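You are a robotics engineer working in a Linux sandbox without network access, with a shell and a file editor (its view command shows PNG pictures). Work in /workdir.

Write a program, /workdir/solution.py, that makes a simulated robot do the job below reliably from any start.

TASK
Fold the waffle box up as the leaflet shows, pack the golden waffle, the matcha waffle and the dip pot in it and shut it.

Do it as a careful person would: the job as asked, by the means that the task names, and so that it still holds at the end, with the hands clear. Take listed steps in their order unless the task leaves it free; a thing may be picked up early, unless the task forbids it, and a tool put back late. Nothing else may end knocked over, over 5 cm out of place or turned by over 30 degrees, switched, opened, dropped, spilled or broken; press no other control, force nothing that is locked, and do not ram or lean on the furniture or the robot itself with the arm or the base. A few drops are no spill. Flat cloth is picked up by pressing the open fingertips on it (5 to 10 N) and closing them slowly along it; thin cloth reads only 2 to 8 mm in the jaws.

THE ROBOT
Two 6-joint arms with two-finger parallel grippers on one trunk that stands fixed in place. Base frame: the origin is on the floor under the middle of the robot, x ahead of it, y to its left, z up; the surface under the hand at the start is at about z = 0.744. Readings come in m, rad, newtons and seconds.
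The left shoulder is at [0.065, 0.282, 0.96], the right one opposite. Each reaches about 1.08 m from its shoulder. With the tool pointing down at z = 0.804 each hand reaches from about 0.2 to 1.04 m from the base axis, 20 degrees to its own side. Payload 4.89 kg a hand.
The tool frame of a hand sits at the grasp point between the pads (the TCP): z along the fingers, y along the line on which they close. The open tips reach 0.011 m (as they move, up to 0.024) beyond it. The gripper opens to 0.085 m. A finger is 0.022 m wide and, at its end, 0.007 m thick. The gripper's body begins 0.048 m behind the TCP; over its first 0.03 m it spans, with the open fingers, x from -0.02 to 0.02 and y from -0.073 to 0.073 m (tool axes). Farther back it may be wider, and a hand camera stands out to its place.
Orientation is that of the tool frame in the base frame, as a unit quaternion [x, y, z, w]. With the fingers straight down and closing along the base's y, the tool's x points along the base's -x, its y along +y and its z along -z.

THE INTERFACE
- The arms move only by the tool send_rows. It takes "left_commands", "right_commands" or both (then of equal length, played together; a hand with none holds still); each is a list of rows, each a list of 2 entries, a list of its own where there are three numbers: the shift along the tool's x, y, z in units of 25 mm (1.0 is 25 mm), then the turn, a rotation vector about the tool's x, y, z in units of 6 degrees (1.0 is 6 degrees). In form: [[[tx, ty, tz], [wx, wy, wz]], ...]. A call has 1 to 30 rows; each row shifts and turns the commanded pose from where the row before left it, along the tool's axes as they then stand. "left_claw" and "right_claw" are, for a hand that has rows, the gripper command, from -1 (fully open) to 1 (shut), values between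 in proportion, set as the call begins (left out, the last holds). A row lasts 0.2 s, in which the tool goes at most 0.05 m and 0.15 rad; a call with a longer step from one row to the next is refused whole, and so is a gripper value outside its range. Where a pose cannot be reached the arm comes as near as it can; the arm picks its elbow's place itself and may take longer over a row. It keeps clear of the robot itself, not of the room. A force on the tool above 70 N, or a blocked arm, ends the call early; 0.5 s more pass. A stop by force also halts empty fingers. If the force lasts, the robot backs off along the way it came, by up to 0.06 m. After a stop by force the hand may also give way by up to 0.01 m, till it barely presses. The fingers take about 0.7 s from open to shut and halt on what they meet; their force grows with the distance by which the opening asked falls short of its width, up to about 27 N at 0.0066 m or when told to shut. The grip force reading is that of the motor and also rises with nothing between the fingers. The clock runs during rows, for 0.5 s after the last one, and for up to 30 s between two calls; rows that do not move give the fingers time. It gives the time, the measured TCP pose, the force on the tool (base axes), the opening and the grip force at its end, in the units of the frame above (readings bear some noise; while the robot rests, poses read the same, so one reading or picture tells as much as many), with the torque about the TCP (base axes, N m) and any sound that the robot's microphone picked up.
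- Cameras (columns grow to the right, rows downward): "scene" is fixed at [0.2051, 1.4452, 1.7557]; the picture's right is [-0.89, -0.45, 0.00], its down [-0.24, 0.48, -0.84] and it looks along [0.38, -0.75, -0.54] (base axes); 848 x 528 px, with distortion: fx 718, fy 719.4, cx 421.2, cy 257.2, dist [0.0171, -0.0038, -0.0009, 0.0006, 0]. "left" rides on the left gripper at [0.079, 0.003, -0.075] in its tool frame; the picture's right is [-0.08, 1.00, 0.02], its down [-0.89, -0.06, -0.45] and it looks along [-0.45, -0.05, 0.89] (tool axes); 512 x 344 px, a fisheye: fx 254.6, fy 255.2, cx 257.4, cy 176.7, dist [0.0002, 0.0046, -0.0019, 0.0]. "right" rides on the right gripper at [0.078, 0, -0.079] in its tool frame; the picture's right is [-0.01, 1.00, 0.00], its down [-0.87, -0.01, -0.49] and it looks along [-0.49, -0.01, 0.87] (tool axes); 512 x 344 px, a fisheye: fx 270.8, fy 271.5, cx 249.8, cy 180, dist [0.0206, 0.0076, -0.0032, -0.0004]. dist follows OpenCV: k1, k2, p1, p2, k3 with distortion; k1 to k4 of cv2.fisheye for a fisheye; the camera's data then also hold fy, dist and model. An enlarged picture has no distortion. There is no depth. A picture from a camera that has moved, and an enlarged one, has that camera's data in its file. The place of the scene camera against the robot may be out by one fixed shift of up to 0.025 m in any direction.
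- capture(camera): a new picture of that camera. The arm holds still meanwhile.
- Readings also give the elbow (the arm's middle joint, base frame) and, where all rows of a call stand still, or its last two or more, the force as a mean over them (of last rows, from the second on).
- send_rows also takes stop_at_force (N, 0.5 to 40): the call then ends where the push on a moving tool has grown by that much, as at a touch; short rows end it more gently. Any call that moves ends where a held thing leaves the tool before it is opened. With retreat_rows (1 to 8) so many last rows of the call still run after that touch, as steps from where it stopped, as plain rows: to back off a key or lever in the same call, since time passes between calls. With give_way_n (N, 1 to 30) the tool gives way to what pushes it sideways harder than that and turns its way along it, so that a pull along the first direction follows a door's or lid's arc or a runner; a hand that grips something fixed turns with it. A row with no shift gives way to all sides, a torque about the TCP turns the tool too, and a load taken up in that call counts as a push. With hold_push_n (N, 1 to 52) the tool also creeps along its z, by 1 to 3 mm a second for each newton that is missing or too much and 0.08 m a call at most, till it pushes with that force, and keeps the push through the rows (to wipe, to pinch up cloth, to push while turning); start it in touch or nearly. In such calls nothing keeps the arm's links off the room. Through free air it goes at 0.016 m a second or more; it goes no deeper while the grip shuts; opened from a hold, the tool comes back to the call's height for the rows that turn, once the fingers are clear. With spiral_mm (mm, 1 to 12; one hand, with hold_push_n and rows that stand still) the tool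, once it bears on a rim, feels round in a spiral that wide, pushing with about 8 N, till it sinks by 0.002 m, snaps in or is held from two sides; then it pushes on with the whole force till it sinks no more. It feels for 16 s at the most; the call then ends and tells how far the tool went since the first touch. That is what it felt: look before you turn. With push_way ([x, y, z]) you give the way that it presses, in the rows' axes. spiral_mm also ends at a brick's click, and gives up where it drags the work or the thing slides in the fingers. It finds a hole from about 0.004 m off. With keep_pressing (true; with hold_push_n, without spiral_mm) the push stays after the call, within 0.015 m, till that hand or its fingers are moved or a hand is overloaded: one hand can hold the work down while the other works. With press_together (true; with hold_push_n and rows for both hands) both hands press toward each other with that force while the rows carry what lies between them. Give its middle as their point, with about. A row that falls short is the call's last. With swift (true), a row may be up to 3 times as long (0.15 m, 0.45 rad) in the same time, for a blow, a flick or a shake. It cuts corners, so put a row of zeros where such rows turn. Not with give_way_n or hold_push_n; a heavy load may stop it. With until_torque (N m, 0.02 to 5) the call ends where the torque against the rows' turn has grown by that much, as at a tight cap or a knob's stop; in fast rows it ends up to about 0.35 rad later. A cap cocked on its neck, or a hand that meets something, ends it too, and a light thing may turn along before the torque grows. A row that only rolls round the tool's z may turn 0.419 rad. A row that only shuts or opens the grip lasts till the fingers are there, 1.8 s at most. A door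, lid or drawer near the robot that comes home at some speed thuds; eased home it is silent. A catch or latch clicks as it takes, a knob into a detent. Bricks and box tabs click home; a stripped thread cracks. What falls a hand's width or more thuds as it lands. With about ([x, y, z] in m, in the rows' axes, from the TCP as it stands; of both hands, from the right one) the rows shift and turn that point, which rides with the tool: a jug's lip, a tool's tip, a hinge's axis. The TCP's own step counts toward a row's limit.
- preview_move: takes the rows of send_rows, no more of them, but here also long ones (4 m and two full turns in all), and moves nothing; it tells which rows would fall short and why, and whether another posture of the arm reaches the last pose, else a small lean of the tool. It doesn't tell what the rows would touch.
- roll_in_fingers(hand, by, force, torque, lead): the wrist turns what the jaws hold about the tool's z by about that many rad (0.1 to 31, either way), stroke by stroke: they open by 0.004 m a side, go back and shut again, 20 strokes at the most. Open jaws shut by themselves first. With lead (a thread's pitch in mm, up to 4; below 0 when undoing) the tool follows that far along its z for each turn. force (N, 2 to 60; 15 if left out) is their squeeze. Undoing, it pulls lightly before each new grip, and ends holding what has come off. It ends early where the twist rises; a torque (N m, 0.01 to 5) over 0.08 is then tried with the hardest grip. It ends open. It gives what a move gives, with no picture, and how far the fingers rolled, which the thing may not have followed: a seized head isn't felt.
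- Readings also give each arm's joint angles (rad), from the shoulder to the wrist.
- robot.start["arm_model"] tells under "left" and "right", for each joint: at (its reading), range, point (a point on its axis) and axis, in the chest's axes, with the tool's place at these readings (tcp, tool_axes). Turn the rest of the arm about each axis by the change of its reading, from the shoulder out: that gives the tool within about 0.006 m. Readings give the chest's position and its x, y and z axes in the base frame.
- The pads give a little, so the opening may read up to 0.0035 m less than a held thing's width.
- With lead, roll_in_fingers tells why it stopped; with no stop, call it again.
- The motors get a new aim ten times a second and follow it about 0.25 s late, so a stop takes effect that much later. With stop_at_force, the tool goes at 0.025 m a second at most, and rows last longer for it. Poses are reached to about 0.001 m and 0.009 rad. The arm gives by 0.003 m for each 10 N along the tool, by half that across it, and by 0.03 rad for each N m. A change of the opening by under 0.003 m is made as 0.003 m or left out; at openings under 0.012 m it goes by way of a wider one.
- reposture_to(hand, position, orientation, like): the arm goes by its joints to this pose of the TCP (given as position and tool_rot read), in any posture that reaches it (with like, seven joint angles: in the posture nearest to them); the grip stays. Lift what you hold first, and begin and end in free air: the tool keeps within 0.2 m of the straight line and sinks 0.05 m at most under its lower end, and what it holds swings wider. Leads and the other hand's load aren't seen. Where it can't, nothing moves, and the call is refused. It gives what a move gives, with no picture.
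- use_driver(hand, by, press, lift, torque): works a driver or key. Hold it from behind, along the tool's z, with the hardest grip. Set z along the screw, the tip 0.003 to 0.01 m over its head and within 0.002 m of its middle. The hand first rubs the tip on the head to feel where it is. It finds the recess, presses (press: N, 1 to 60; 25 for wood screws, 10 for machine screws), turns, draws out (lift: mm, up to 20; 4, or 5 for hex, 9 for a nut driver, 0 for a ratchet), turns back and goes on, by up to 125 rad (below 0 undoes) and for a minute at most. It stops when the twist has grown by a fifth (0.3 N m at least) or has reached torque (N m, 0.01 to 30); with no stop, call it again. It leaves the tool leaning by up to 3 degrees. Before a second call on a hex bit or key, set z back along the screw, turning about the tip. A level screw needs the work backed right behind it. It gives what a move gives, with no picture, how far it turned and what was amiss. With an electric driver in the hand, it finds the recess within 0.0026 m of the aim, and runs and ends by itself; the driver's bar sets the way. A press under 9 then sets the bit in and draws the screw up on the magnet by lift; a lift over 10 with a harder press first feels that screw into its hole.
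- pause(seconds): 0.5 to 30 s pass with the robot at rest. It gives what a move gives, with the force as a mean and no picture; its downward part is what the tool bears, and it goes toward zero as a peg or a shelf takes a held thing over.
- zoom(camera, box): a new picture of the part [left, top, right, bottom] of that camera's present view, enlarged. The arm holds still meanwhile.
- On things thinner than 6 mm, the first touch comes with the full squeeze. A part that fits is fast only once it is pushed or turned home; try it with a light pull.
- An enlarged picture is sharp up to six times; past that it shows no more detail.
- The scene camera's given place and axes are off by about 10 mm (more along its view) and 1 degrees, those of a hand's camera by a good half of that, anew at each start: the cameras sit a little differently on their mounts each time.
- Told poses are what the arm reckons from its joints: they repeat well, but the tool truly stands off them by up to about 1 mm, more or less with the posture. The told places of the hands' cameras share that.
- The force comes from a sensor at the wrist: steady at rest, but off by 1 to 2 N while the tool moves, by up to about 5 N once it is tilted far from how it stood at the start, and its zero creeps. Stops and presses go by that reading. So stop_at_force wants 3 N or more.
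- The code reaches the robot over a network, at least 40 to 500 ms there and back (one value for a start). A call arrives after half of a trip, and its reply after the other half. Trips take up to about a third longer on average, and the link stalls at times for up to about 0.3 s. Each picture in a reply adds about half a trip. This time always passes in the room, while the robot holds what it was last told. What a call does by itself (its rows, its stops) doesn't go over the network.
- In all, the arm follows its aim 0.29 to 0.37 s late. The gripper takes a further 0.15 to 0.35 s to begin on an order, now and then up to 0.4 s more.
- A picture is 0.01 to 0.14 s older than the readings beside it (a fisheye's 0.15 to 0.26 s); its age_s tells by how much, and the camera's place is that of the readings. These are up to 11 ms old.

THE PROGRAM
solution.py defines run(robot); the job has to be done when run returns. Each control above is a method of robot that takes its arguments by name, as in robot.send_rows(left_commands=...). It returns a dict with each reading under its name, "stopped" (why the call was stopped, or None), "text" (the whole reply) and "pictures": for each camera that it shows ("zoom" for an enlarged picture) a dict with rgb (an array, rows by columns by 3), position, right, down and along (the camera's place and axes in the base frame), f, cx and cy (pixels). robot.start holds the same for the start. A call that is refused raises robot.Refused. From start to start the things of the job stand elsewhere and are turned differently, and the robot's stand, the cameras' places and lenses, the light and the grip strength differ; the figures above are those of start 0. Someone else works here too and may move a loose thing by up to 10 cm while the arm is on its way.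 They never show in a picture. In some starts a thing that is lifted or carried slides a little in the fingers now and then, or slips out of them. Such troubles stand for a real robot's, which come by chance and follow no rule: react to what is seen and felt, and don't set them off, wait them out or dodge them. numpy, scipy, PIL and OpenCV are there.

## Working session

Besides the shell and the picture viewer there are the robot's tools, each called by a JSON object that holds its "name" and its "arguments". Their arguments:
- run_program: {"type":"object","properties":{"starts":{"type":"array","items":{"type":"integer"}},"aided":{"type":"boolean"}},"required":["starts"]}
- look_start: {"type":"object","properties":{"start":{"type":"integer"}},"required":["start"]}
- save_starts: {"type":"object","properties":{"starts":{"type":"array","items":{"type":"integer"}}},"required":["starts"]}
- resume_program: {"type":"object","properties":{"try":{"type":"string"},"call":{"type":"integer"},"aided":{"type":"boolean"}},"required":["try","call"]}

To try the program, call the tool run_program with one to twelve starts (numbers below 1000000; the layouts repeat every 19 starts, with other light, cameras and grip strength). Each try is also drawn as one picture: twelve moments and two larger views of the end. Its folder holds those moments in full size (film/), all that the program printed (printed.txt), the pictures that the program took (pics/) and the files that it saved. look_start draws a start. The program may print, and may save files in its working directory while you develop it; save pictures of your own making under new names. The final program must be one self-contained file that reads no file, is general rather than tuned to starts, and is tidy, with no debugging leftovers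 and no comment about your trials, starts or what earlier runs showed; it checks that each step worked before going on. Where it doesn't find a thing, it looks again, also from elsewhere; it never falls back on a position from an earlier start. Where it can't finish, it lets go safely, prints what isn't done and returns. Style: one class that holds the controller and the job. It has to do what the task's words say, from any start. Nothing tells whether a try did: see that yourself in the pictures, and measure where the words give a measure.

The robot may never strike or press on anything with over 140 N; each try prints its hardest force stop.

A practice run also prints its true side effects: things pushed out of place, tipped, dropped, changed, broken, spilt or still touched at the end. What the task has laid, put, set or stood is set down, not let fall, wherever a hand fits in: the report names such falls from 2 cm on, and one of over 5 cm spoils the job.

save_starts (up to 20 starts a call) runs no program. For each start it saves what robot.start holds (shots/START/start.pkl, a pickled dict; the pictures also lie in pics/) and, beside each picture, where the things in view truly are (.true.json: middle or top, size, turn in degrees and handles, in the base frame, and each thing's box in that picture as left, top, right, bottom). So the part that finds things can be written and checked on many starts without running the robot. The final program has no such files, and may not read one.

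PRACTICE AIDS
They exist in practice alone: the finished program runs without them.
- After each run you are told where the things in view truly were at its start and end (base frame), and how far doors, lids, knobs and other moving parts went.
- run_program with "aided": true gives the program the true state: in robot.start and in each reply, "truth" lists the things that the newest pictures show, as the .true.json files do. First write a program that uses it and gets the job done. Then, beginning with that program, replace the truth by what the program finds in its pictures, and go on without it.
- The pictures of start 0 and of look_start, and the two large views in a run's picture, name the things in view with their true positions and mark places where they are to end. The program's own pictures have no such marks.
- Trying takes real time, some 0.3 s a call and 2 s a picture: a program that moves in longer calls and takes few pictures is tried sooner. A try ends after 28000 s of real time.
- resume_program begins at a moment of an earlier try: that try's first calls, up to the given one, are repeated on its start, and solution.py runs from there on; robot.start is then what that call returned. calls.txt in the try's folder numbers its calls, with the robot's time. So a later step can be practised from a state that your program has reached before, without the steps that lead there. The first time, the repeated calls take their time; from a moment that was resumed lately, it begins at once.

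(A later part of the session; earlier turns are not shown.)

```bash
cd /workdir && cat src/c_vision.py
```

```text
    # ------------------------------------------------------------------ seeing

    def view(self, camera, picture=None):
        """A picture with its camera's data and the arms' shapes."""
        picture = picture or self.robot.capture(camera=camera)['pictures'][camera]
        axes = np.column_stack([picture['right'], picture['down'], picture['along']])
        told = rigid(1000 * np.array(picture['position']), Rotation.from_matrix(axes).as_matrix())
        if camera in HANDS:
            self.lens[camera], self.mount[camera] = picture, inv(self.pose(camera)) @ told
        view = SimpleNamespace(camera=camera, lens=picture, told=told, eye=told @ self.trim[camera],
                               rgb=np.float32(picture['rgb']), arms=[self.shape(hand) for hand in HANDS])
        self.keep(view)  #dbg
        return view

    @staticmethod
    def in_sight(view, points):
        """Which points lie in the picture and not behind an arm."""
        height, width = view.lens['rgb'].shape[:2]
        pixels = project(view.lens, view.eye, points)
        rays = points - view.eye[:3, 3]
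        depth = norm(rays, axis=-1)
        rays = rays / depth[..., None]
        seen = (pixels > 4).all(-1) & (pixels < (width - 5, height - 5)).all(-1)
        seen &= rays @ view.eye[:3, 2] > cos(57)
        for arm in view.arms:
            for centre, radius in zip(arm.centres[0] - view.eye[:3, 3], arm.radii + 4):
                if norm(centre) > radius + 25:
                    along = rays @ centre
                    seen &= (along < np.sqrt(centre @ centre - radius ** 2)) | (along > depth + radius)
        return seen

    @staticmethod
    def card_depth(view, poses, points):
        """Where the ray to each point first meets card, as a multiple of the point's distance."""
        depth = np.full(points.shape[:-1], np.inf)
        for name, pose in poses.items():
            origin, rays = apply(inv(pose), view.eye[:3, 3]), (points - view.eye[:3, 3]) @ pose[:3, :3]
            t = (1.5 - origin[2]) / (rays[..., 2] + 1e-9)
            cells = np.clip(origin[:2] + rays[..., :2] * t[..., None] + 350.5, 0, 699).astype(int)
            met = PANELS[name].mask[cells[..., 1], cells[..., 0]] & (t > 0)
            depth = np.where(met, np.minimum(depth, t), depth)
        return depth

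    def look(self, hand, points, distance, unlike=()):
        """Take a picture from where the hand sees these points best, and unlike earlier views."""
        middle = (points.min(0) + points.max(0)) / 2
        eyes, slants = [], []
        for slant, bearing, roll in product((0, 15, 30, 45), range(0, 360, 30), range(0, 360, 30)):
            if slant or not bearing:
                facing = turn(turn(Z, bearing) @ Y, slant) @ turn(Z, roll) @ DOWN
                eyes.append(rigid(middle - facing[:, 2] * distance / cos(slant), facing @ turn(X, -10)))
                slants.append(slant)
        poses = np.array(eyes) @ inv(self.mount[hand])
        shape, other = arm_shape(hand, poses, OPEN), self.shape(OTHER[hand])
        gaps = self.clearance(shape, self.room_blocks() + self.card_blocks(), other)
        *rows, now, rest = stances(hand, np.r_[poses, [self.aim[hand], self.rest_pose(hand)]])
        for share in (0.12, 0.25, 0.4):
            on_the_way = stance_poses(hand, np.array(rows) + share * (rest - rows))
            gaps = np.minimum(gaps, arm_gaps(arm_shape(hand, on_the_way, OPEN), other))
        scores = {}
        for k in np.flatnonzero((gaps > 20) & (poses[:, 2, 2] < -0.55)):
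            own = SimpleNamespace(centres=shape.centres[k:k + 1, :12], radii=shape.radii[:12])
            seen = self.in_sight(SimpleNamespace(lens=self.lens[hand], eye=eyes[k], arms=[own, other]), points)
            novelty = min([1] + [norm(eyes[k][:3, :3] - view.eye[:3, :3]) / 3
                                 + norm(eyes[k][:3, 3] - view.eye[:3, 3]) / 700 for view in unlike])
            ease = min(gaps[k], 60) / 400 - abs(rows[k][6] - now[6]) / 3000
            scores[k] = seen.mean() + 0.8 * novelty - (slants[k] / 80) ** 2 + ease
        if not scores:
            raise RuntimeError(f'the {hand} hand has nowhere to look from')
        self.travel(hand, poses[max(scores, key=scores.get)], OPEN)
        return self.view(hand)

    def table_grid(self, cell=4):
        x, y = np.meshgrid(np.arange(250, 1450, cell), np.arange(-950, 1000, cell))
        return np.dstack([x, y, np.full(x.shape, self.place[2])])

    def slopes(self, view, grid, channel, blur, faint=8):
        """The gradient of one colour over the table's plane, with strong edges levelled."""
        image = cv2.GaussianBlur(sample(view.rgb, project(view.lens, view.eye, grid))[..., channel], (0, 0), blur)
        slope = np.dstack(np.gradient(image)[::-1])
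        seen = cv2.resize(np.float32(self.in_sight(view, grid[::3, ::3])), image.shape[::-1])
        return np.float32(slope / (norm(slope, axis=2, keepdims=True) + faint) * seen[..., None])

    @staticmethod
    def match_outline(slope, points, normals, yaw, cell=4):
        """How well a bright shape with this outline and yaw fits at each cell of the grid."""
        rotation = turn(Z, yaw)[:2, :2]
        cells = np.round(points[:, :2] @ rotation.T / cell).astype(int)
        reach = abs(cells).max()
        kernel = np.zeros((2 * reach + 1, 2 * reach + 1, 2), np.float32)
        np.add.at(kernel, (cells[:, 1] + reach, cells[:, 0] + reach), -normals[:, :2] @ rotation.T)
        return sum(cv2.filter2D(slope[..., k], -1, kernel[..., k], borderType=cv2.BORDER_CONSTANT)
                   for k in (0, 1)) / len(points)

    def spot_blank(self, views):
        """The flat blank's rough place in the view that shows it best, or None."""
        grid = self.table_grid()
        points, normals = (np.concatenate([getattr(p, key) for p in PANELS.values()]) for key in ('rim', 'normals'))
        above = SimpleNamespace(eye=rigid(1e4 * Z))
        outer = np.isinf(self.card_depth(above, panel_poses(np.eye(4), {}), points + 5 * normals))
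        best = 0.35, None
        for view in views:
            slope = self.slopes(view, grid, 0, 1.5)
            for yaw in range(0, 360, 3):
                fit = self.match_outline(slope, points[outer], normals[outer], yaw)
                if fit.max() > best[0]:
                    best = fit.max(), np.r_[grid.reshape(-1, 3)[fit.argmax()], yaw]
        self.note('spot_blank', best)  #dbg
        return best[1]

    def card_edges(self, view, reach):
        """Look for edges within reach (pixels) of the card's outline.

        Returns how many of its points are in sight, and a function that tells by how much
        given poses of the panels miss the edges found.
        """
        poses = panel_poses(self.box, self.angles)
        rims, acrosses, alongs = [], [], []
        for name, panel in PANELS.items():
            alongs.append(np.cross(panel.normals, Z))
            rays = unit(panel.rim - apply(inv(poses[name]), view.eye[:3, 3]))
            across = unit(np.cross(rays, alongs[-1]))
            acrosses.append(across * np.sign((across * panel.normals).sum(1, keepdims=True)))
            cut_in_view = (rays * panel.normals).sum(1) < 0
            overhang = np.where(panel.cut, abs(across[:, 2]) * np.where(cut_in_view, 0.3, 1), 1)
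            rims.append(panel.rim + 1.5 * overhang[:, None] * acrosses[-1])

        def outline(poses, shifts=[0] * len(rims)):
            return np.concatenate([apply(pose, rim + shift) for pose, rim, shift in zip(poses.values(), rims, shifts)])

        points = outline(poses)
        across, along = outline(poses, acrosses) - points, outline(poses, alongs) - points
        pixels = project(view.lens, view.eye, points)
        normals = unit(project(view.lens, view.eye, points + across) - pixels)
        usable = self.in_sight(view, points)
        for beyond in (2, 6):
            usable &= np.isinf(self.card_depth(view, poses, points + beyond * across))
        offsets = np.arange(-reach - 2, reach + 3)
        profile = np.mean([sample(view.rgb, project(view.lens, view.eye, points + aside * along)[:, None]
                                  + normals[:, None] * offsets[:, None]) for aside in np.linspace(-5, 5, 5)], 0) @ (1, 0, -0.6)
        drop = profile[:, :-2] - profile[:, 2:]
        peak = 1 + (drop[:, 1:-1] * (1 - 0.4 * abs(offsets[2:-2]) / reach)).argmax(1)
        before, at, after = (drop[np.arange(len(peak)), peak + k] for k in (-1, 0, 1))
        found = usable & (at > 15) & (at >= before) & (at >= after)
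        shift = offsets[1 + peak] + 0.5 * (after - before) / np.maximum(2 * at - before - after, 1e-3)
        pixels = pixels + normals * shift[:, None]
        self.edges = pixels, usable, found  #dbg
        return usable.sum(), lambda poses: ((project(view.lens, view.eye, outline(poses)[found]) - pixels[found])
                                            * normals[found]).sum(1)

    def fit_box(self, views, names=(), reaches=(6, 3, 2), calibrate=False):
        """Fit the box's place and these fold angles to its outline; if asked, its height and the cameras too.

        Returns the share of the outline that lies where it should.
        """
        free = [0, 1, 2, 3] if calibrate else [0, 1, 3]
        cameras = HANDS if calibrate else ()
        loose = [name for name, panel in PANELS.items() if panel.parent == 'lid' and self.angles[name] > 20]
        doubts = {**dict.fromkeys(loose, 5), **dict.fromkeys(names, 15)}
        expected = vec(*(self.angles[name] for name in doubts))

        def misses(values):
            self.place[free], bends, trims = np.split(values, [len(free), len(free) + len(doubts)])
            self.angles.update(zip(doubts, expected + bends))
            for camera, trim in zip(cameras, trims.reshape(-1, 6)):
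                self.trim[camera] = rigid(trim[:3], Rotation.from_rotvec(trim[3:] / 500).as_matrix())
            for view in views:
                view.eye = view.told @ self.trim[view.camera]
            poses = panel_poses(self.box, self.angles)
            return np.concatenate([edge(poses) for edge in edges])

        def costs(values, scale):
            miss = misses(values) / scale
            return np.r_[values[len(free):] / spreads, scale * np.sign(miss) * np.sqrt(np.log1p(miss ** 2))]

        spreads = vec(*doubts.values(), *[8] * 6 * len(cameras))
        values = np.r_[self.place[free], 0 * spreads]
        for reach in reaches:
            counts, edges = zip(*(self.card_edges(view, reach) for view in views))
            if len(misses(values)) < 30:
                return 0
            values = least_squares(costs, values, args=[reach / 4], max_nfev=25).x
        share = (abs(misses(values)) < 1.3).sum() / sum(counts)
        self.note('fit_box share %.2f n %d' % (share, sum(counts)), self.place, self.box_error(), self.angle_error(doubts))  #dbg
        return share

    def card_cues(self, view):
        """The view without distortion: where it is card-coloured (up to 1) or not (-1), and dark cut edges."""
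        rays = np.dstack([*np.meshgrid(*(np.arange(-half, half) for half in FLAT_MIDDLE)),
                          np.full(2 * FLAT_MIDDLE[::-1], FLAT_FOCUS)]) @ view.eye[:3, :3].T
        points = view.eye[:3, 3] + rays * (view.eye[2, 3] - self.place[2]) / np.maximum(-rays[..., 2:], 20)
        seen = cv2.resize(np.float32(self.in_sight(view, points[2::4, 2::4])), points.shape[1::-1]) > 0.9
        red, _, blue = np.moveaxis(np.log(sample(view.rgb, project(view.lens, view.eye, points)) + 8), 2, 0)
        warmth = cv2.GaussianBlur(red - blue, (0, 0), 0.8)
        warmth -= np.percentile(warmth[seen], 20)
        card = np.clip(np.minimum(warmth - 0.27, 0.85 - warmth) / 0.08, -1, 1)
        dark = cv2.morphologyEx(red, cv2.MORPH_BLACKHAT, np.ones((7, 7)))
        return card * seen, np.clip(cv2.GaussianBlur(dark, (0, 0), 1.5) * 8 - 0.6, 0, 1) * seen

    def match_box(self, views, names):
        """Search for the place and the angles of these folds at which the box covers what looks like card."""
        cues = [(inv(view.eye), *self.card_cues(view)) for view in views]
        expected = np.r_[self.place, [self.angles[name] for name in names]]

        def likeness(values):
            poses = panel_poses(level(values[:4]), {**self.angles, **dict(zip(names, values[4:]))})
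            total = -2 * np.minimum(abs(values - expected), 20).sum()
            total += 30 * min(0, min(apply(poses[name], PANELS[name].corners)[:, 2].min() for name in PANELS) - values[2])
            for inward, card, dark in cues:
                covered = np.zeros(card.shape, np.uint8)
                for name, panel in PANELS.items():
                    pose = inward @ poses[name]
                    cv2.fillPoly(covered, [np.int32(16 * flat_pixels(apply(pose, panel.corners)))], 1, shift=4)
                    if name in names:
                        rim = apply(pose, panel.rim)
                        facing = np.maximum(-(unit(rim) @ pose[:3, :3] * panel.normals).sum(1), 0)
                        total += 20 * (facing * panel.cut) @ sample(dark, flat_pixels(rim))
                total += cv2.mean(card, covered)[0] * cv2.countNonZero(covered)
            return total

        units = np.eye(len(expected))
        shifts, bends = [units[0], units[1], units[3] / 4], dict(zip(names, units[4:]))
        pairs = [bends[PANELS[name].parent] - share * bends[name]
                 for name in names if PANELS[name].parent in names for share in (1, 1.5)]
        pairs += [share * bend + np.r_[self.box[:3, :3] @ PANELS[name].out, np.zeros(len(names) + 1)]
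                  for name, bend in bends.items() for share in (-2, -1, -0.5, 0.5, 1, 2)]
        values, best = expected, likeness(expected)
        for size, moves in ((40, shifts), (16, shifts), (None, bends.values()),
                            *((size, [*shifts, *bends.values(), *pairs]) for size in (8, 4, 2))):
            for _ in range(4 if size else 1):
                before = best
                for move in moves:
                    for trial in values + np.outer((-size, size) if size else np.arange(-15, 120, 7) - values @ move, move):
                        score = likeness(trial)
                        if score > best:
                            values, best = trial, score
                if best == before:
                    break
        self.place = values[:4].copy()
        self.angles.update(zip(names, values[4:]))

    def card_points(self, names=PANELS):
        poses = panel_poses(self.box, self.angles)
        return np.concatenate([apply(poses[name], PANELS[name].corners) for name in names])

    def inspect(self, hand, *names):
        """See where the box is and how it is folded, at these creases and those that stand free."""
        points = self.card_points([*PANELS, *names * 4])
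        for group in (('floor', 'back wall'), ('front wall', 'inner wall'), ('back wall', 'lid')):
            names += group * bool(4 < self.angles[group[0]] < 80)
        names, views, expected = [name for name in PANELS if name in names], [], dict(self.angles)
        for distance in (250, 280, 430, 250):
            views = views[-1:] + [self.look(hand, points, distance, views)]
            self.angles.update(expected)
            self.match_box(views, names)
            if self.fit_box(views, names) < 0.5:
                points = self.card_points()
            elif len(views) > 1 or all(name != 'lid' and abs(self.angles[name] - expected[name]) < 13 for name in names):
                return
        raise RuntimeError("the box can't be made out")

    def check(self, hand, name, least, *names):
        """Make sure by sight that a panel is folded at least so far."""
        self.inspect(hand, name, *names)
        self.note('CHECK', name, self.true_angles())  #dbg
        if self.angles[name] < least:
            raise RuntimeError(f'the {name} is not folded')

    def find_table(self, views):
        """The corner where the table's front edge meets the counter on the right."""
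        grid = self.table_grid()
        above = SimpleNamespace(eye=rigid(self.place[:3] + 1e4 * Z))
        card = np.isfinite(self.card_depth(above, panel_poses(self.box, self.angles), grid))
        bare = cv2.dilate(np.uint8(card), np.ones((11, 11))) == 0
        slopes = np.array([self.slopes(view, grid, 0, 1.2, 2) * bare[..., None] for view in views])
        cells = grid[..., :2] - self.place[:2]

        def strongest(across, near, far, start, end, signed):
            along = across[::-1] * (-1, 1)
            offsets, lengths = cells @ across, cells @ along
            inside = (offsets > near) & (offsets < far) & (lengths > start) & (lengths < end)
            steps = slopes[:, inside] @ across
            votes = ((steps if signed else abs(steps)) - abs(slopes[:, inside] @ along)).sum(0)
            sums = np.convolve(np.bincount(np.int32(offsets[inside] - near), votes), np.hanning(21), 'same')
            return sums.max(), near + sums.argmax()

        (_, front), yaw = max((strongest(vec(cos(yaw), sin(yaw)), -380, -30, -650, 550, False), yaw)
                              for yaw in np.arange(-45, 80, 0.5))
        _, end = strongest(vec(sin(yaw), -cos(yaw)), 300, 1100, front, front + 400, True)
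        self.corner = np.r_[self.place[:3] + turn(Z, yaw) @ vec(front, -end, 0), yaw]

    def find_leaflet(self, views):
        """Fit the leaning white sheet to the views, beginning with its lower edge on the table."""
        grid = self.table_grid()
        slope = sum(self.slopes(view, grid, 2, 1.5) for view in views)
        across = np.outer(np.linspace(-0.48, 0.48, 40) * LEAFLET_WIDTH, Y)
        up = turn(Y, -LEAFLET_SLOPE) @ X
        rising = np.outer(np.linspace(0.03, 0.97, 20) * LEAFLET_LENGTH, up)
        border = np.concatenate([across, rising + Y * LEAFLET_WIDTH / 2, rising - Y * LEAFLET_WIDTH / 2])
        outward = np.repeat([-up, Y, -Y], (40, 20, 20), 0)

        def best_of(places):
            poses = np.array([level(place) for place in places])
            inner, outer = ((border + gap * outward) @ poses[:, :3, :3].transpose(0, 2, 1) + poses[:, None, :3, 3]
                            for gap in (-5, 5))
            total = 0
            for view in views:
                white, beside = (sample(view.rgb, project(view.lens, view.eye, points))[..., 2]
                                 for points in (inner, outer))
                total += (np.clip(white - beside, -20, 110) * self.in_sight(view, inner)).sum(1)
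            return places[np.argmax(total)]

        behind = apply(inv(level(self.corner)), grid)[..., 0] > 250
        behind &= norm(grid - apply(self.box, 60 * Y), axis=2) > 175
        places = []
        for yaw in self.corner[3] + np.arange(-60, 61, 3):
            fit = self.match_outline(slope, across, np.tile(-X, (40, 1)), yaw) * behind
            middle = grid.reshape(-1, 3)[fit.argmax()]
            places += [np.r_[middle + turn(Z, yaw) @ Y * shift, yaw] for shift in range(-160, 161, 8)]
        place = best_of(places)
        for size in (6, 3, 1.5):
            place = best_of([place + size * vec(x, y, 0, yaw / 4) for x, y, yaw in product(range(-2, 3), repeat=3)])
        self.leaflet = place

    def table_top(self, cell, height=0):
        """A grid of points this high over the table, from its corner on."""
        x, y = np.meshgrid(np.arange(0, 700, cell), np.arange(0, 1200, cell))
        return apply(level(np.r_[self.corner[:2], self.place[2] + height, self.corner[3]]), np.dstack([x, y, 0 * x]))

    def before_leaflet(self, view, points):
        """Which points are neither hidden by the leaflet nor seen against it."""
        eye, rays = apply(inv(self.leaflet_sheet()), view.eye[:3, 3]), apply(inv(self.leaflet_sheet()), points)
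        crossing = eye + (rays - eye) * eye[2] / (eye[2] - rays[..., 2:])
        return (rays[..., 2] > 30) | (abs(crossing) > vec(LEAFLET_LENGTH, LEAFLET_WIDTH, 1) / 2 + 4).any(-1)

    def coloured_like(self, view, name, points):
        """Which points have this food's colour, judged against the grey of the table."""
        table = self.table_top(8)
        bare = self.in_sight(view, table) & self.before_leaflet(view, table)
        bare &= np.isinf(self.card_depth(view, panel_poses(self.box, self.angles), table))
        if bare.sum() < 50:
            return np.zeros(points.shape[:-1], bool)
        colours, greys = (np.log(sample(view.rgb, project(view.lens, view.eye, p)) + 4) for p in (points, table))
        red, green, blue = np.moveaxis(colours - np.median(greys[bare], 0), -1, 0)
        return {'golden waffle': (green - blue > 0.48) & (red - green > 0.08) & (red > -0.5),
                'matcha waffle': (green - blue > 0.35) & (red - green < 0.0) & (green > -0.7),
                'dip pot': (blue > 0.5) & (red - blue < 0.25)}[name]

    def spot_food(self, view, name, lift=0):
        """A food's place and size from its colour and shape, if it is seen lying this high above the table."""
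        pot, cell = name == 'dip pot', 1.25
        grid = self.table_top(cell, lift + RIM_HEIGHTS[name])
        rough, unhindered = grid[::6, ::6], SimpleNamespace(lens=view.lens, eye=view.eye, arms=[])
        in_frame = np.uint8(self.in_sight(unhindered, rough) & self.before_leaflet(view, rough))
        mask = self.coloured_like(view, name, grid) * cv2.resize(in_frame, grid.shape[1::-1])
        found = {}
        for contour in cv2.findContours(cv2.medianBlur(mask, 3), cv2.RETR_EXTERNAL, cv2.CHAIN_APPROX_NONE)[0]:
            middle, sides, yaw = cv2.minAreaRect(contour)
            length, width = cell * (max(sides) + 0.3), cell * (min(sides) + 0.3)
            filled = cv2.contourArea(cv2.convexHull(contour)) * cell ** 2 / (length * width)
            if pot:
                likely = 36 < width < 60 and length < 1.12 * width and 0.68 < filled < 0.86
                length = width = (length + width) / 2
            else:
                likely = 86 < length < 125 and 1.7 < length / width < 2.45 and filled > 0.8
            if likely:
                place = np.r_[apply(level(self.corner), cell * vec(*middle, 0))[:2], self.place[2] + lift,
                              self.corner[3] + yaw + 90 * (sides[1] > sides[0])]
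                size = vec(length, width, POT_HEIGHT if pot else WAFFLE_HEIGHT)
                found[filled] = SimpleNamespace(name=name, place=place, size=size)
        self.mask = mask  #dbg
        return found[max(found)] if found else None

    def food_shift(self, hand, food, pose):
        """How far from this pose the hand's camera sees a food; None if it is nowhere near."""
        spots = vec(*product(np.linspace(-0.46, 0.46, 7), np.linspace(-0.44, 0.44, 7), (0,)))
        if food.name == 'dip pot':
            spots /= np.maximum(norm(spots, axis=1, keepdims=True) / 0.44, 1)
        spots = apply(pose, spots * food.size + RIM_HEIGHTS[food.name] * Z)
        shifts = vec(*product(range(-20, 21), range(-20, 21), (0,)))
        shares = self.coloured_like(self.view(hand), food.name, spots + shifts[:, None]).mean(1)
        best = np.argmax(shares - norm(shifts, axis=1) / 250)
        self.note('food_shift', shifts[best], '%.2f' % shares[best], self.food_error(food.name, pose))  #dbg
        return shifts[best] if shares[best] > 0.6 else None

    def see_foods(self, view):
        """Note where the view shows foods on the table, and tell which."""
        seen = {name: self.spot_food(view, name) for name in FOODS if name not in self.packed}
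        self.foods.update({name: food for name, food in seen.items() if food})
        return [name for name, food in seen.items() if food]

    @staticmethod
    def nearest(point):
        return min(HANDS, key=lambda hand: norm(point - ARM_BASE * MIRROR[hand]))

    def look_at_table(self, middle, distance, unlike=()):
        hand = self.nearest(middle)
        self.park(OTHER[hand])
        return self.look(hand, middle + distance * vec(*product((-0.3, 0, 0.3), (-0.3, 0, 0.3), (0,))), distance, unlike)

    def find_food(self, name):
        """Look at a food from close by; where it isn't to be seen, search the table for it."""
        views = []
        for along in (None, 250, 500, 750, 1000, 300):
            if along:
                self.see_foods(self.look_at_table(apply(level(self.corner), vec(230, along, 0)), 400))
            if name in self.foods:
                views.append(self.look_at_table(self.foods.pop(name).place[:3], 230, views))
                if name in self.see_foods(views[-1]):
                    self.note('found', self.foods[name].size, self.food_error(name, level(self.foods[name].place)))  #dbg
                    return self.foods[name]
        raise RuntimeError(f"the {name} can't be found")

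    def survey(self):
        """Find the blank, the table and the leaflet, and true up the hand cameras on the blank."""
        views = [self.view(hand) for hand in HANDS]
        place = self.spot_blank(views)
        self.move({hand: [rigid(Z * max(0, REST_HEIGHT - aim[2, 3])) @ aim] for hand, aim in self.aim.items()})
        if place is None:
            place = self.spot_blank([self.view('scene')])
        for y in (300, 0, 600):
            if place is None:
                place = self.spot_blank([self.look('left', vec((780, y, TABLE_GUESS)), 430)])
        if place is None:
            raise RuntimeError('the blank is not in sight')
        self.place = place
        for distance, hand in ((420, 'left'), (420, 'right'), (250, 'right'), (250, 'left')):
            self.park(OTHER[hand])
            own = []
            for _ in range(3):
                own.append(self.look(hand, self.card_points(), distance, own))
            views += own
            self.fit_box(views, reaches=(12, 8, 5, 3, 2), calibrate=True)
            if distance > 400:
                views.append(self.view(OTHER[hand]))
                self.find_table(views)
                self.find_leaflet(views)
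                self.note('room', self.corner, self.leaflet)  #dbg
        for view in views[::-1]:
            self.see_foods(view)
        self.note('foods', *[self.food_error(name, level(food.place)) for name, food in self.foods.items()])  #dbg
        for name in FOODS:
            if name not in self.foods:
                self.find_food(name)
```

```bash
cd /workdir && cat dev/x9.py && cat tmp/t8.py && cat dry.sh && cat tmp/sub.py && ls runs 2>/dev/null | tail -5; cat last.sh
```

```text
def trial(s):
    if s.reply['time_s']>100: return draw(s)
    cheat(s); s.heard_log=lambda:0
    s.move({hand: [rigid(Z * max(0, REST_HEIGHT - aim[2, 3])) @ aim] for hand, aim in s.aim.items()})
    T=[]; s.heard_log=lambda:T.append(s.reply['text'])
    def ev():
        t=''.join(T); T.clear(); return 'L'*('left the' in t)+'CRACK'*('crack' in t)
    for n in FOODS[::-1]:
      for i in range(3):
        true_foods(s)
        if n not in s.foods: continue
        f=s.foods[n]; s.subject=n; g=s.grasps(f,level(f.place)); g.scores[g.scores>0]+=(30*(GRIPS[:,0]==(0,20,40)[i])[None,:,None]+0*g.scores)[g.scores>0]
        sc,pick,_=s.best_grip(g,g)
        if sc<0: continue
        h=pick.hand; s.park(OTHER[h]); W=f.size[1]
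        def sg(w,k=0):
            s.move({h:[s.aim[h]]},grip={h:w},wait=2)
            return s.grip_force(h) if k else 0
        G=pick.pose@rigid(vec(0,(1,-1,0)[i],0)); G=rigid(pick.frame[:3,0]*(2,-3,1)[i])@G
        try: s.travel(h,rigid(Z*35)@G,W+20)
        except RuntimeError: continue
        s.move({h:[G]},step=10); s.pause(1); F0=s.reply[h+'_ft_force'][2]
        o='%s l%.0f:'%(n[0],np.degrees(np.arccos(-pick.pose[2,2])))
        for d in np.arange(-0.3,5,0.3):
            sg(W-d+3.6); F=sg(W-d,4); o+=' %.1f/%.2f%s'%(d,F,ev())
            if F>(1.0 if n[0]=='d' else 0.45): break
        def rel():
            t=s.truth(n)
            return '%s t%g F%.1f%s'%(np.array(t['centre'])*1e3-s.pose(h)[:3,3]-r0,t['tilt'],s.grip_force(h),ev()) if t else '?'
        r0=np.array(s.truth(n)['centre'])*1e3-s.pose(h)[:3,3]
        U=rigid(Z*15)@G; s.move({h:[U]},step=8); s.pause(1); o+=' | w%.2f '%(F0-s.reply[h+'_ft_force'][2])+rel()
        V=rigid(Z*18)@U
        s.move({h:[V,U,V,U,V,*[rigid(v)@V for v in (38*X,-38*X,38*Y,-38*Y,0*X)],U]},step=40); o+=' | '+rel()
        s.move({h:[G]},step=3,stop_at_force=4); sg(W+16); ev(); s.note(o)
        s.move({h:[rigid(Z*35)@G]})
def draw(s):
    h='right'; s.aim[h]=s.pose(h); s.grip[h]=41
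    for k in range(10):
        st=s.move({h:[rigid(vec(0,3,0.1))@s.aim[h]]},step=3.1,stop_at_force=5,wait=0)
        s.note(st,s.pose(h)[:3,3],s.reply[h+'_ft_force'],s.reply[h+'_joint angles'],s.reply[h+'_elbow'],s.width(h),s.reply[h+'_grasp_force'],s.truth('matcha waffle'))
        if st: s.note(s.reply['text'][:300]); break
    s.view('scene'); s.view('right')
# dry test of packing + closing from tmp/folded<i>.pkl
exec(open('/workdir/tmp/dryrobot.py').read())
import re
J=WaffleBoxJob
J.force=lambda s,h: 10*Z
J.fit_box=J.match_box=lambda s,*a,**k: 1
J.check=lambda s,h,n,*a: s.inspect(h)
J.trace=J.log=lambda *a:0
J.grip_force=lambda s,h:3
J.food_shift=lambda *a:np.zeros(3)
def spot(s,view,name,lift=0):
    f=s.real[name]
    if name in s.packed: f=s.packed[name]; return SimpleNamespace(name=name,size=f.size,place=np.r_[apply(s.box,f.place[:3]),f.place[3]+s.place[3]])
    if s.in_sight(view,f.place[None,:3])[0]: return SimpleNamespace(name=name,size=f.size,place=f.place)
J.spot_food=spot
ca=J.carry
def carry(s,f,a,b):
    out.append('lean%.0f'%np.degrees(np.arccos(-a.pose[2,2])))
    ca(s,f,a,b); s.real[f.name]=SimpleNamespace(size=f.size,place=np.r_[b.frame[:3,3],heading(b.frame[:,0])])
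J.carry=carry
ro=J.route
def route(s,*a):
    r=ro(s,*a)
    if s.carried: out.append('h%.0f'%(r[0][:,2,3].max()-s.place[2])+' OFF'*int(apply(inv(level(s.corner)),r[0][:,:3,3])[:,0].min()<20))
    return r
J.route=route
tw=J.turn_waffle
def turn_waffle(s,f):
    tw(s,f); F=s.turned; s.real[f.name]=SimpleNamespace(size=f.size,place=np.r_[F[:3,3],heading(F[:,0])]); out.append('by%.0f'%wrap(heading(F[:,0])-f.place[3]))
J.turn_waffle=turn_waffle
for i in map(int,sys.argv[1:]):
    s=job(i); out=[]; t0=time.time(); s.real=dict(s.foods)
    st,r=pickle.load(open('folded%d.pkl'%i,'rb')); s.__dict__.update(st); s.robot.r=r; s.holder=None; t1=r['time_s']
    s.note=lambda *a: a[0].startswith(('pressed','found','packed','  at','touch')) or out.append(' '.join(map(str,a)))
    for f,*a in s.steps()[12:]:
        out.append('|'+f.__name__[:4])
        s.subject=a[0]
        try: f(*a)
        except (RuntimeError,KeyError) as e: out.append('FAIL '+str(e)); s.carried=None
    txt=' '.join(out).replace('team ','').replace(' room ',':').replace(' cost ','/').replace('left','L').replace('right','R').replace(' hold 0','').replace('direct ','').replace(' pick ',',').replace(' put ',',').replace(' 45,45,45 lean0','')
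    print(i,'%.0fs sim %.0f'%(time.time()-t0,s.reply['time_s']-t1),re.sub(r' hold \d+','*',txt),flush=True)
#!/bin/bash
# usage: dry.sh script starts...
cd /workdir; export OMP_NUM_THREADS=1; f=$1; shift; a=("$@"); n=$(( (${#a[@]}+1)/2 ))
timeout 560 python3 $f "${a[@]:0:$n}" > tmp/o1.txt 2>&1 & timeout 560 python3 $f "${a[@]:$n}" > tmp/o2.txt 2>&1; wait
cat tmp/o1.txt tmp/o2.txt | sed 's/:25\/0//g; s/  */ /g'
def sub(p,*pairs):
    p='/workdir/'+p; s=open(p).read()
    for a,b in pairs:
        assert s.count(a)==1,(p,a,s.count(a))
        s=s.replace(a,b)
    open(p,'w').write(s)
def method(p,name,text):
    import re
    p='/workdir/'+p; s=open(p).read()
    m=re.search(r'(    @\w+\n)?    def %s\(.*?(?=\n    (def |@|# ---)|\Z)'%name,s,re.S)
    open(p,'w').write(s[:m.start()]+(text.strip('\n')+'\n' if text else '')+s[m.end()+(0 if text else 1):])
063_start108
063_start25
063_start95
064_start98
065_start98
#!/bin/bash
# usage: last.sh [grep-pattern] [run prefix]
cd /workdir; n=${2:-$(ls runs | sort -V | tail -1 | cut -d_ -f1)_}
for d in $(ls -d runs/${n}* | sort -V); do echo "== $d"; grep -v '^[0-9]* view ' $d/log.txt | grep -E "${1:-.}" | sed 's/  */ /g; s/\[ /[/g; s/ \]/]/g' | cut -c1-220; done
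```

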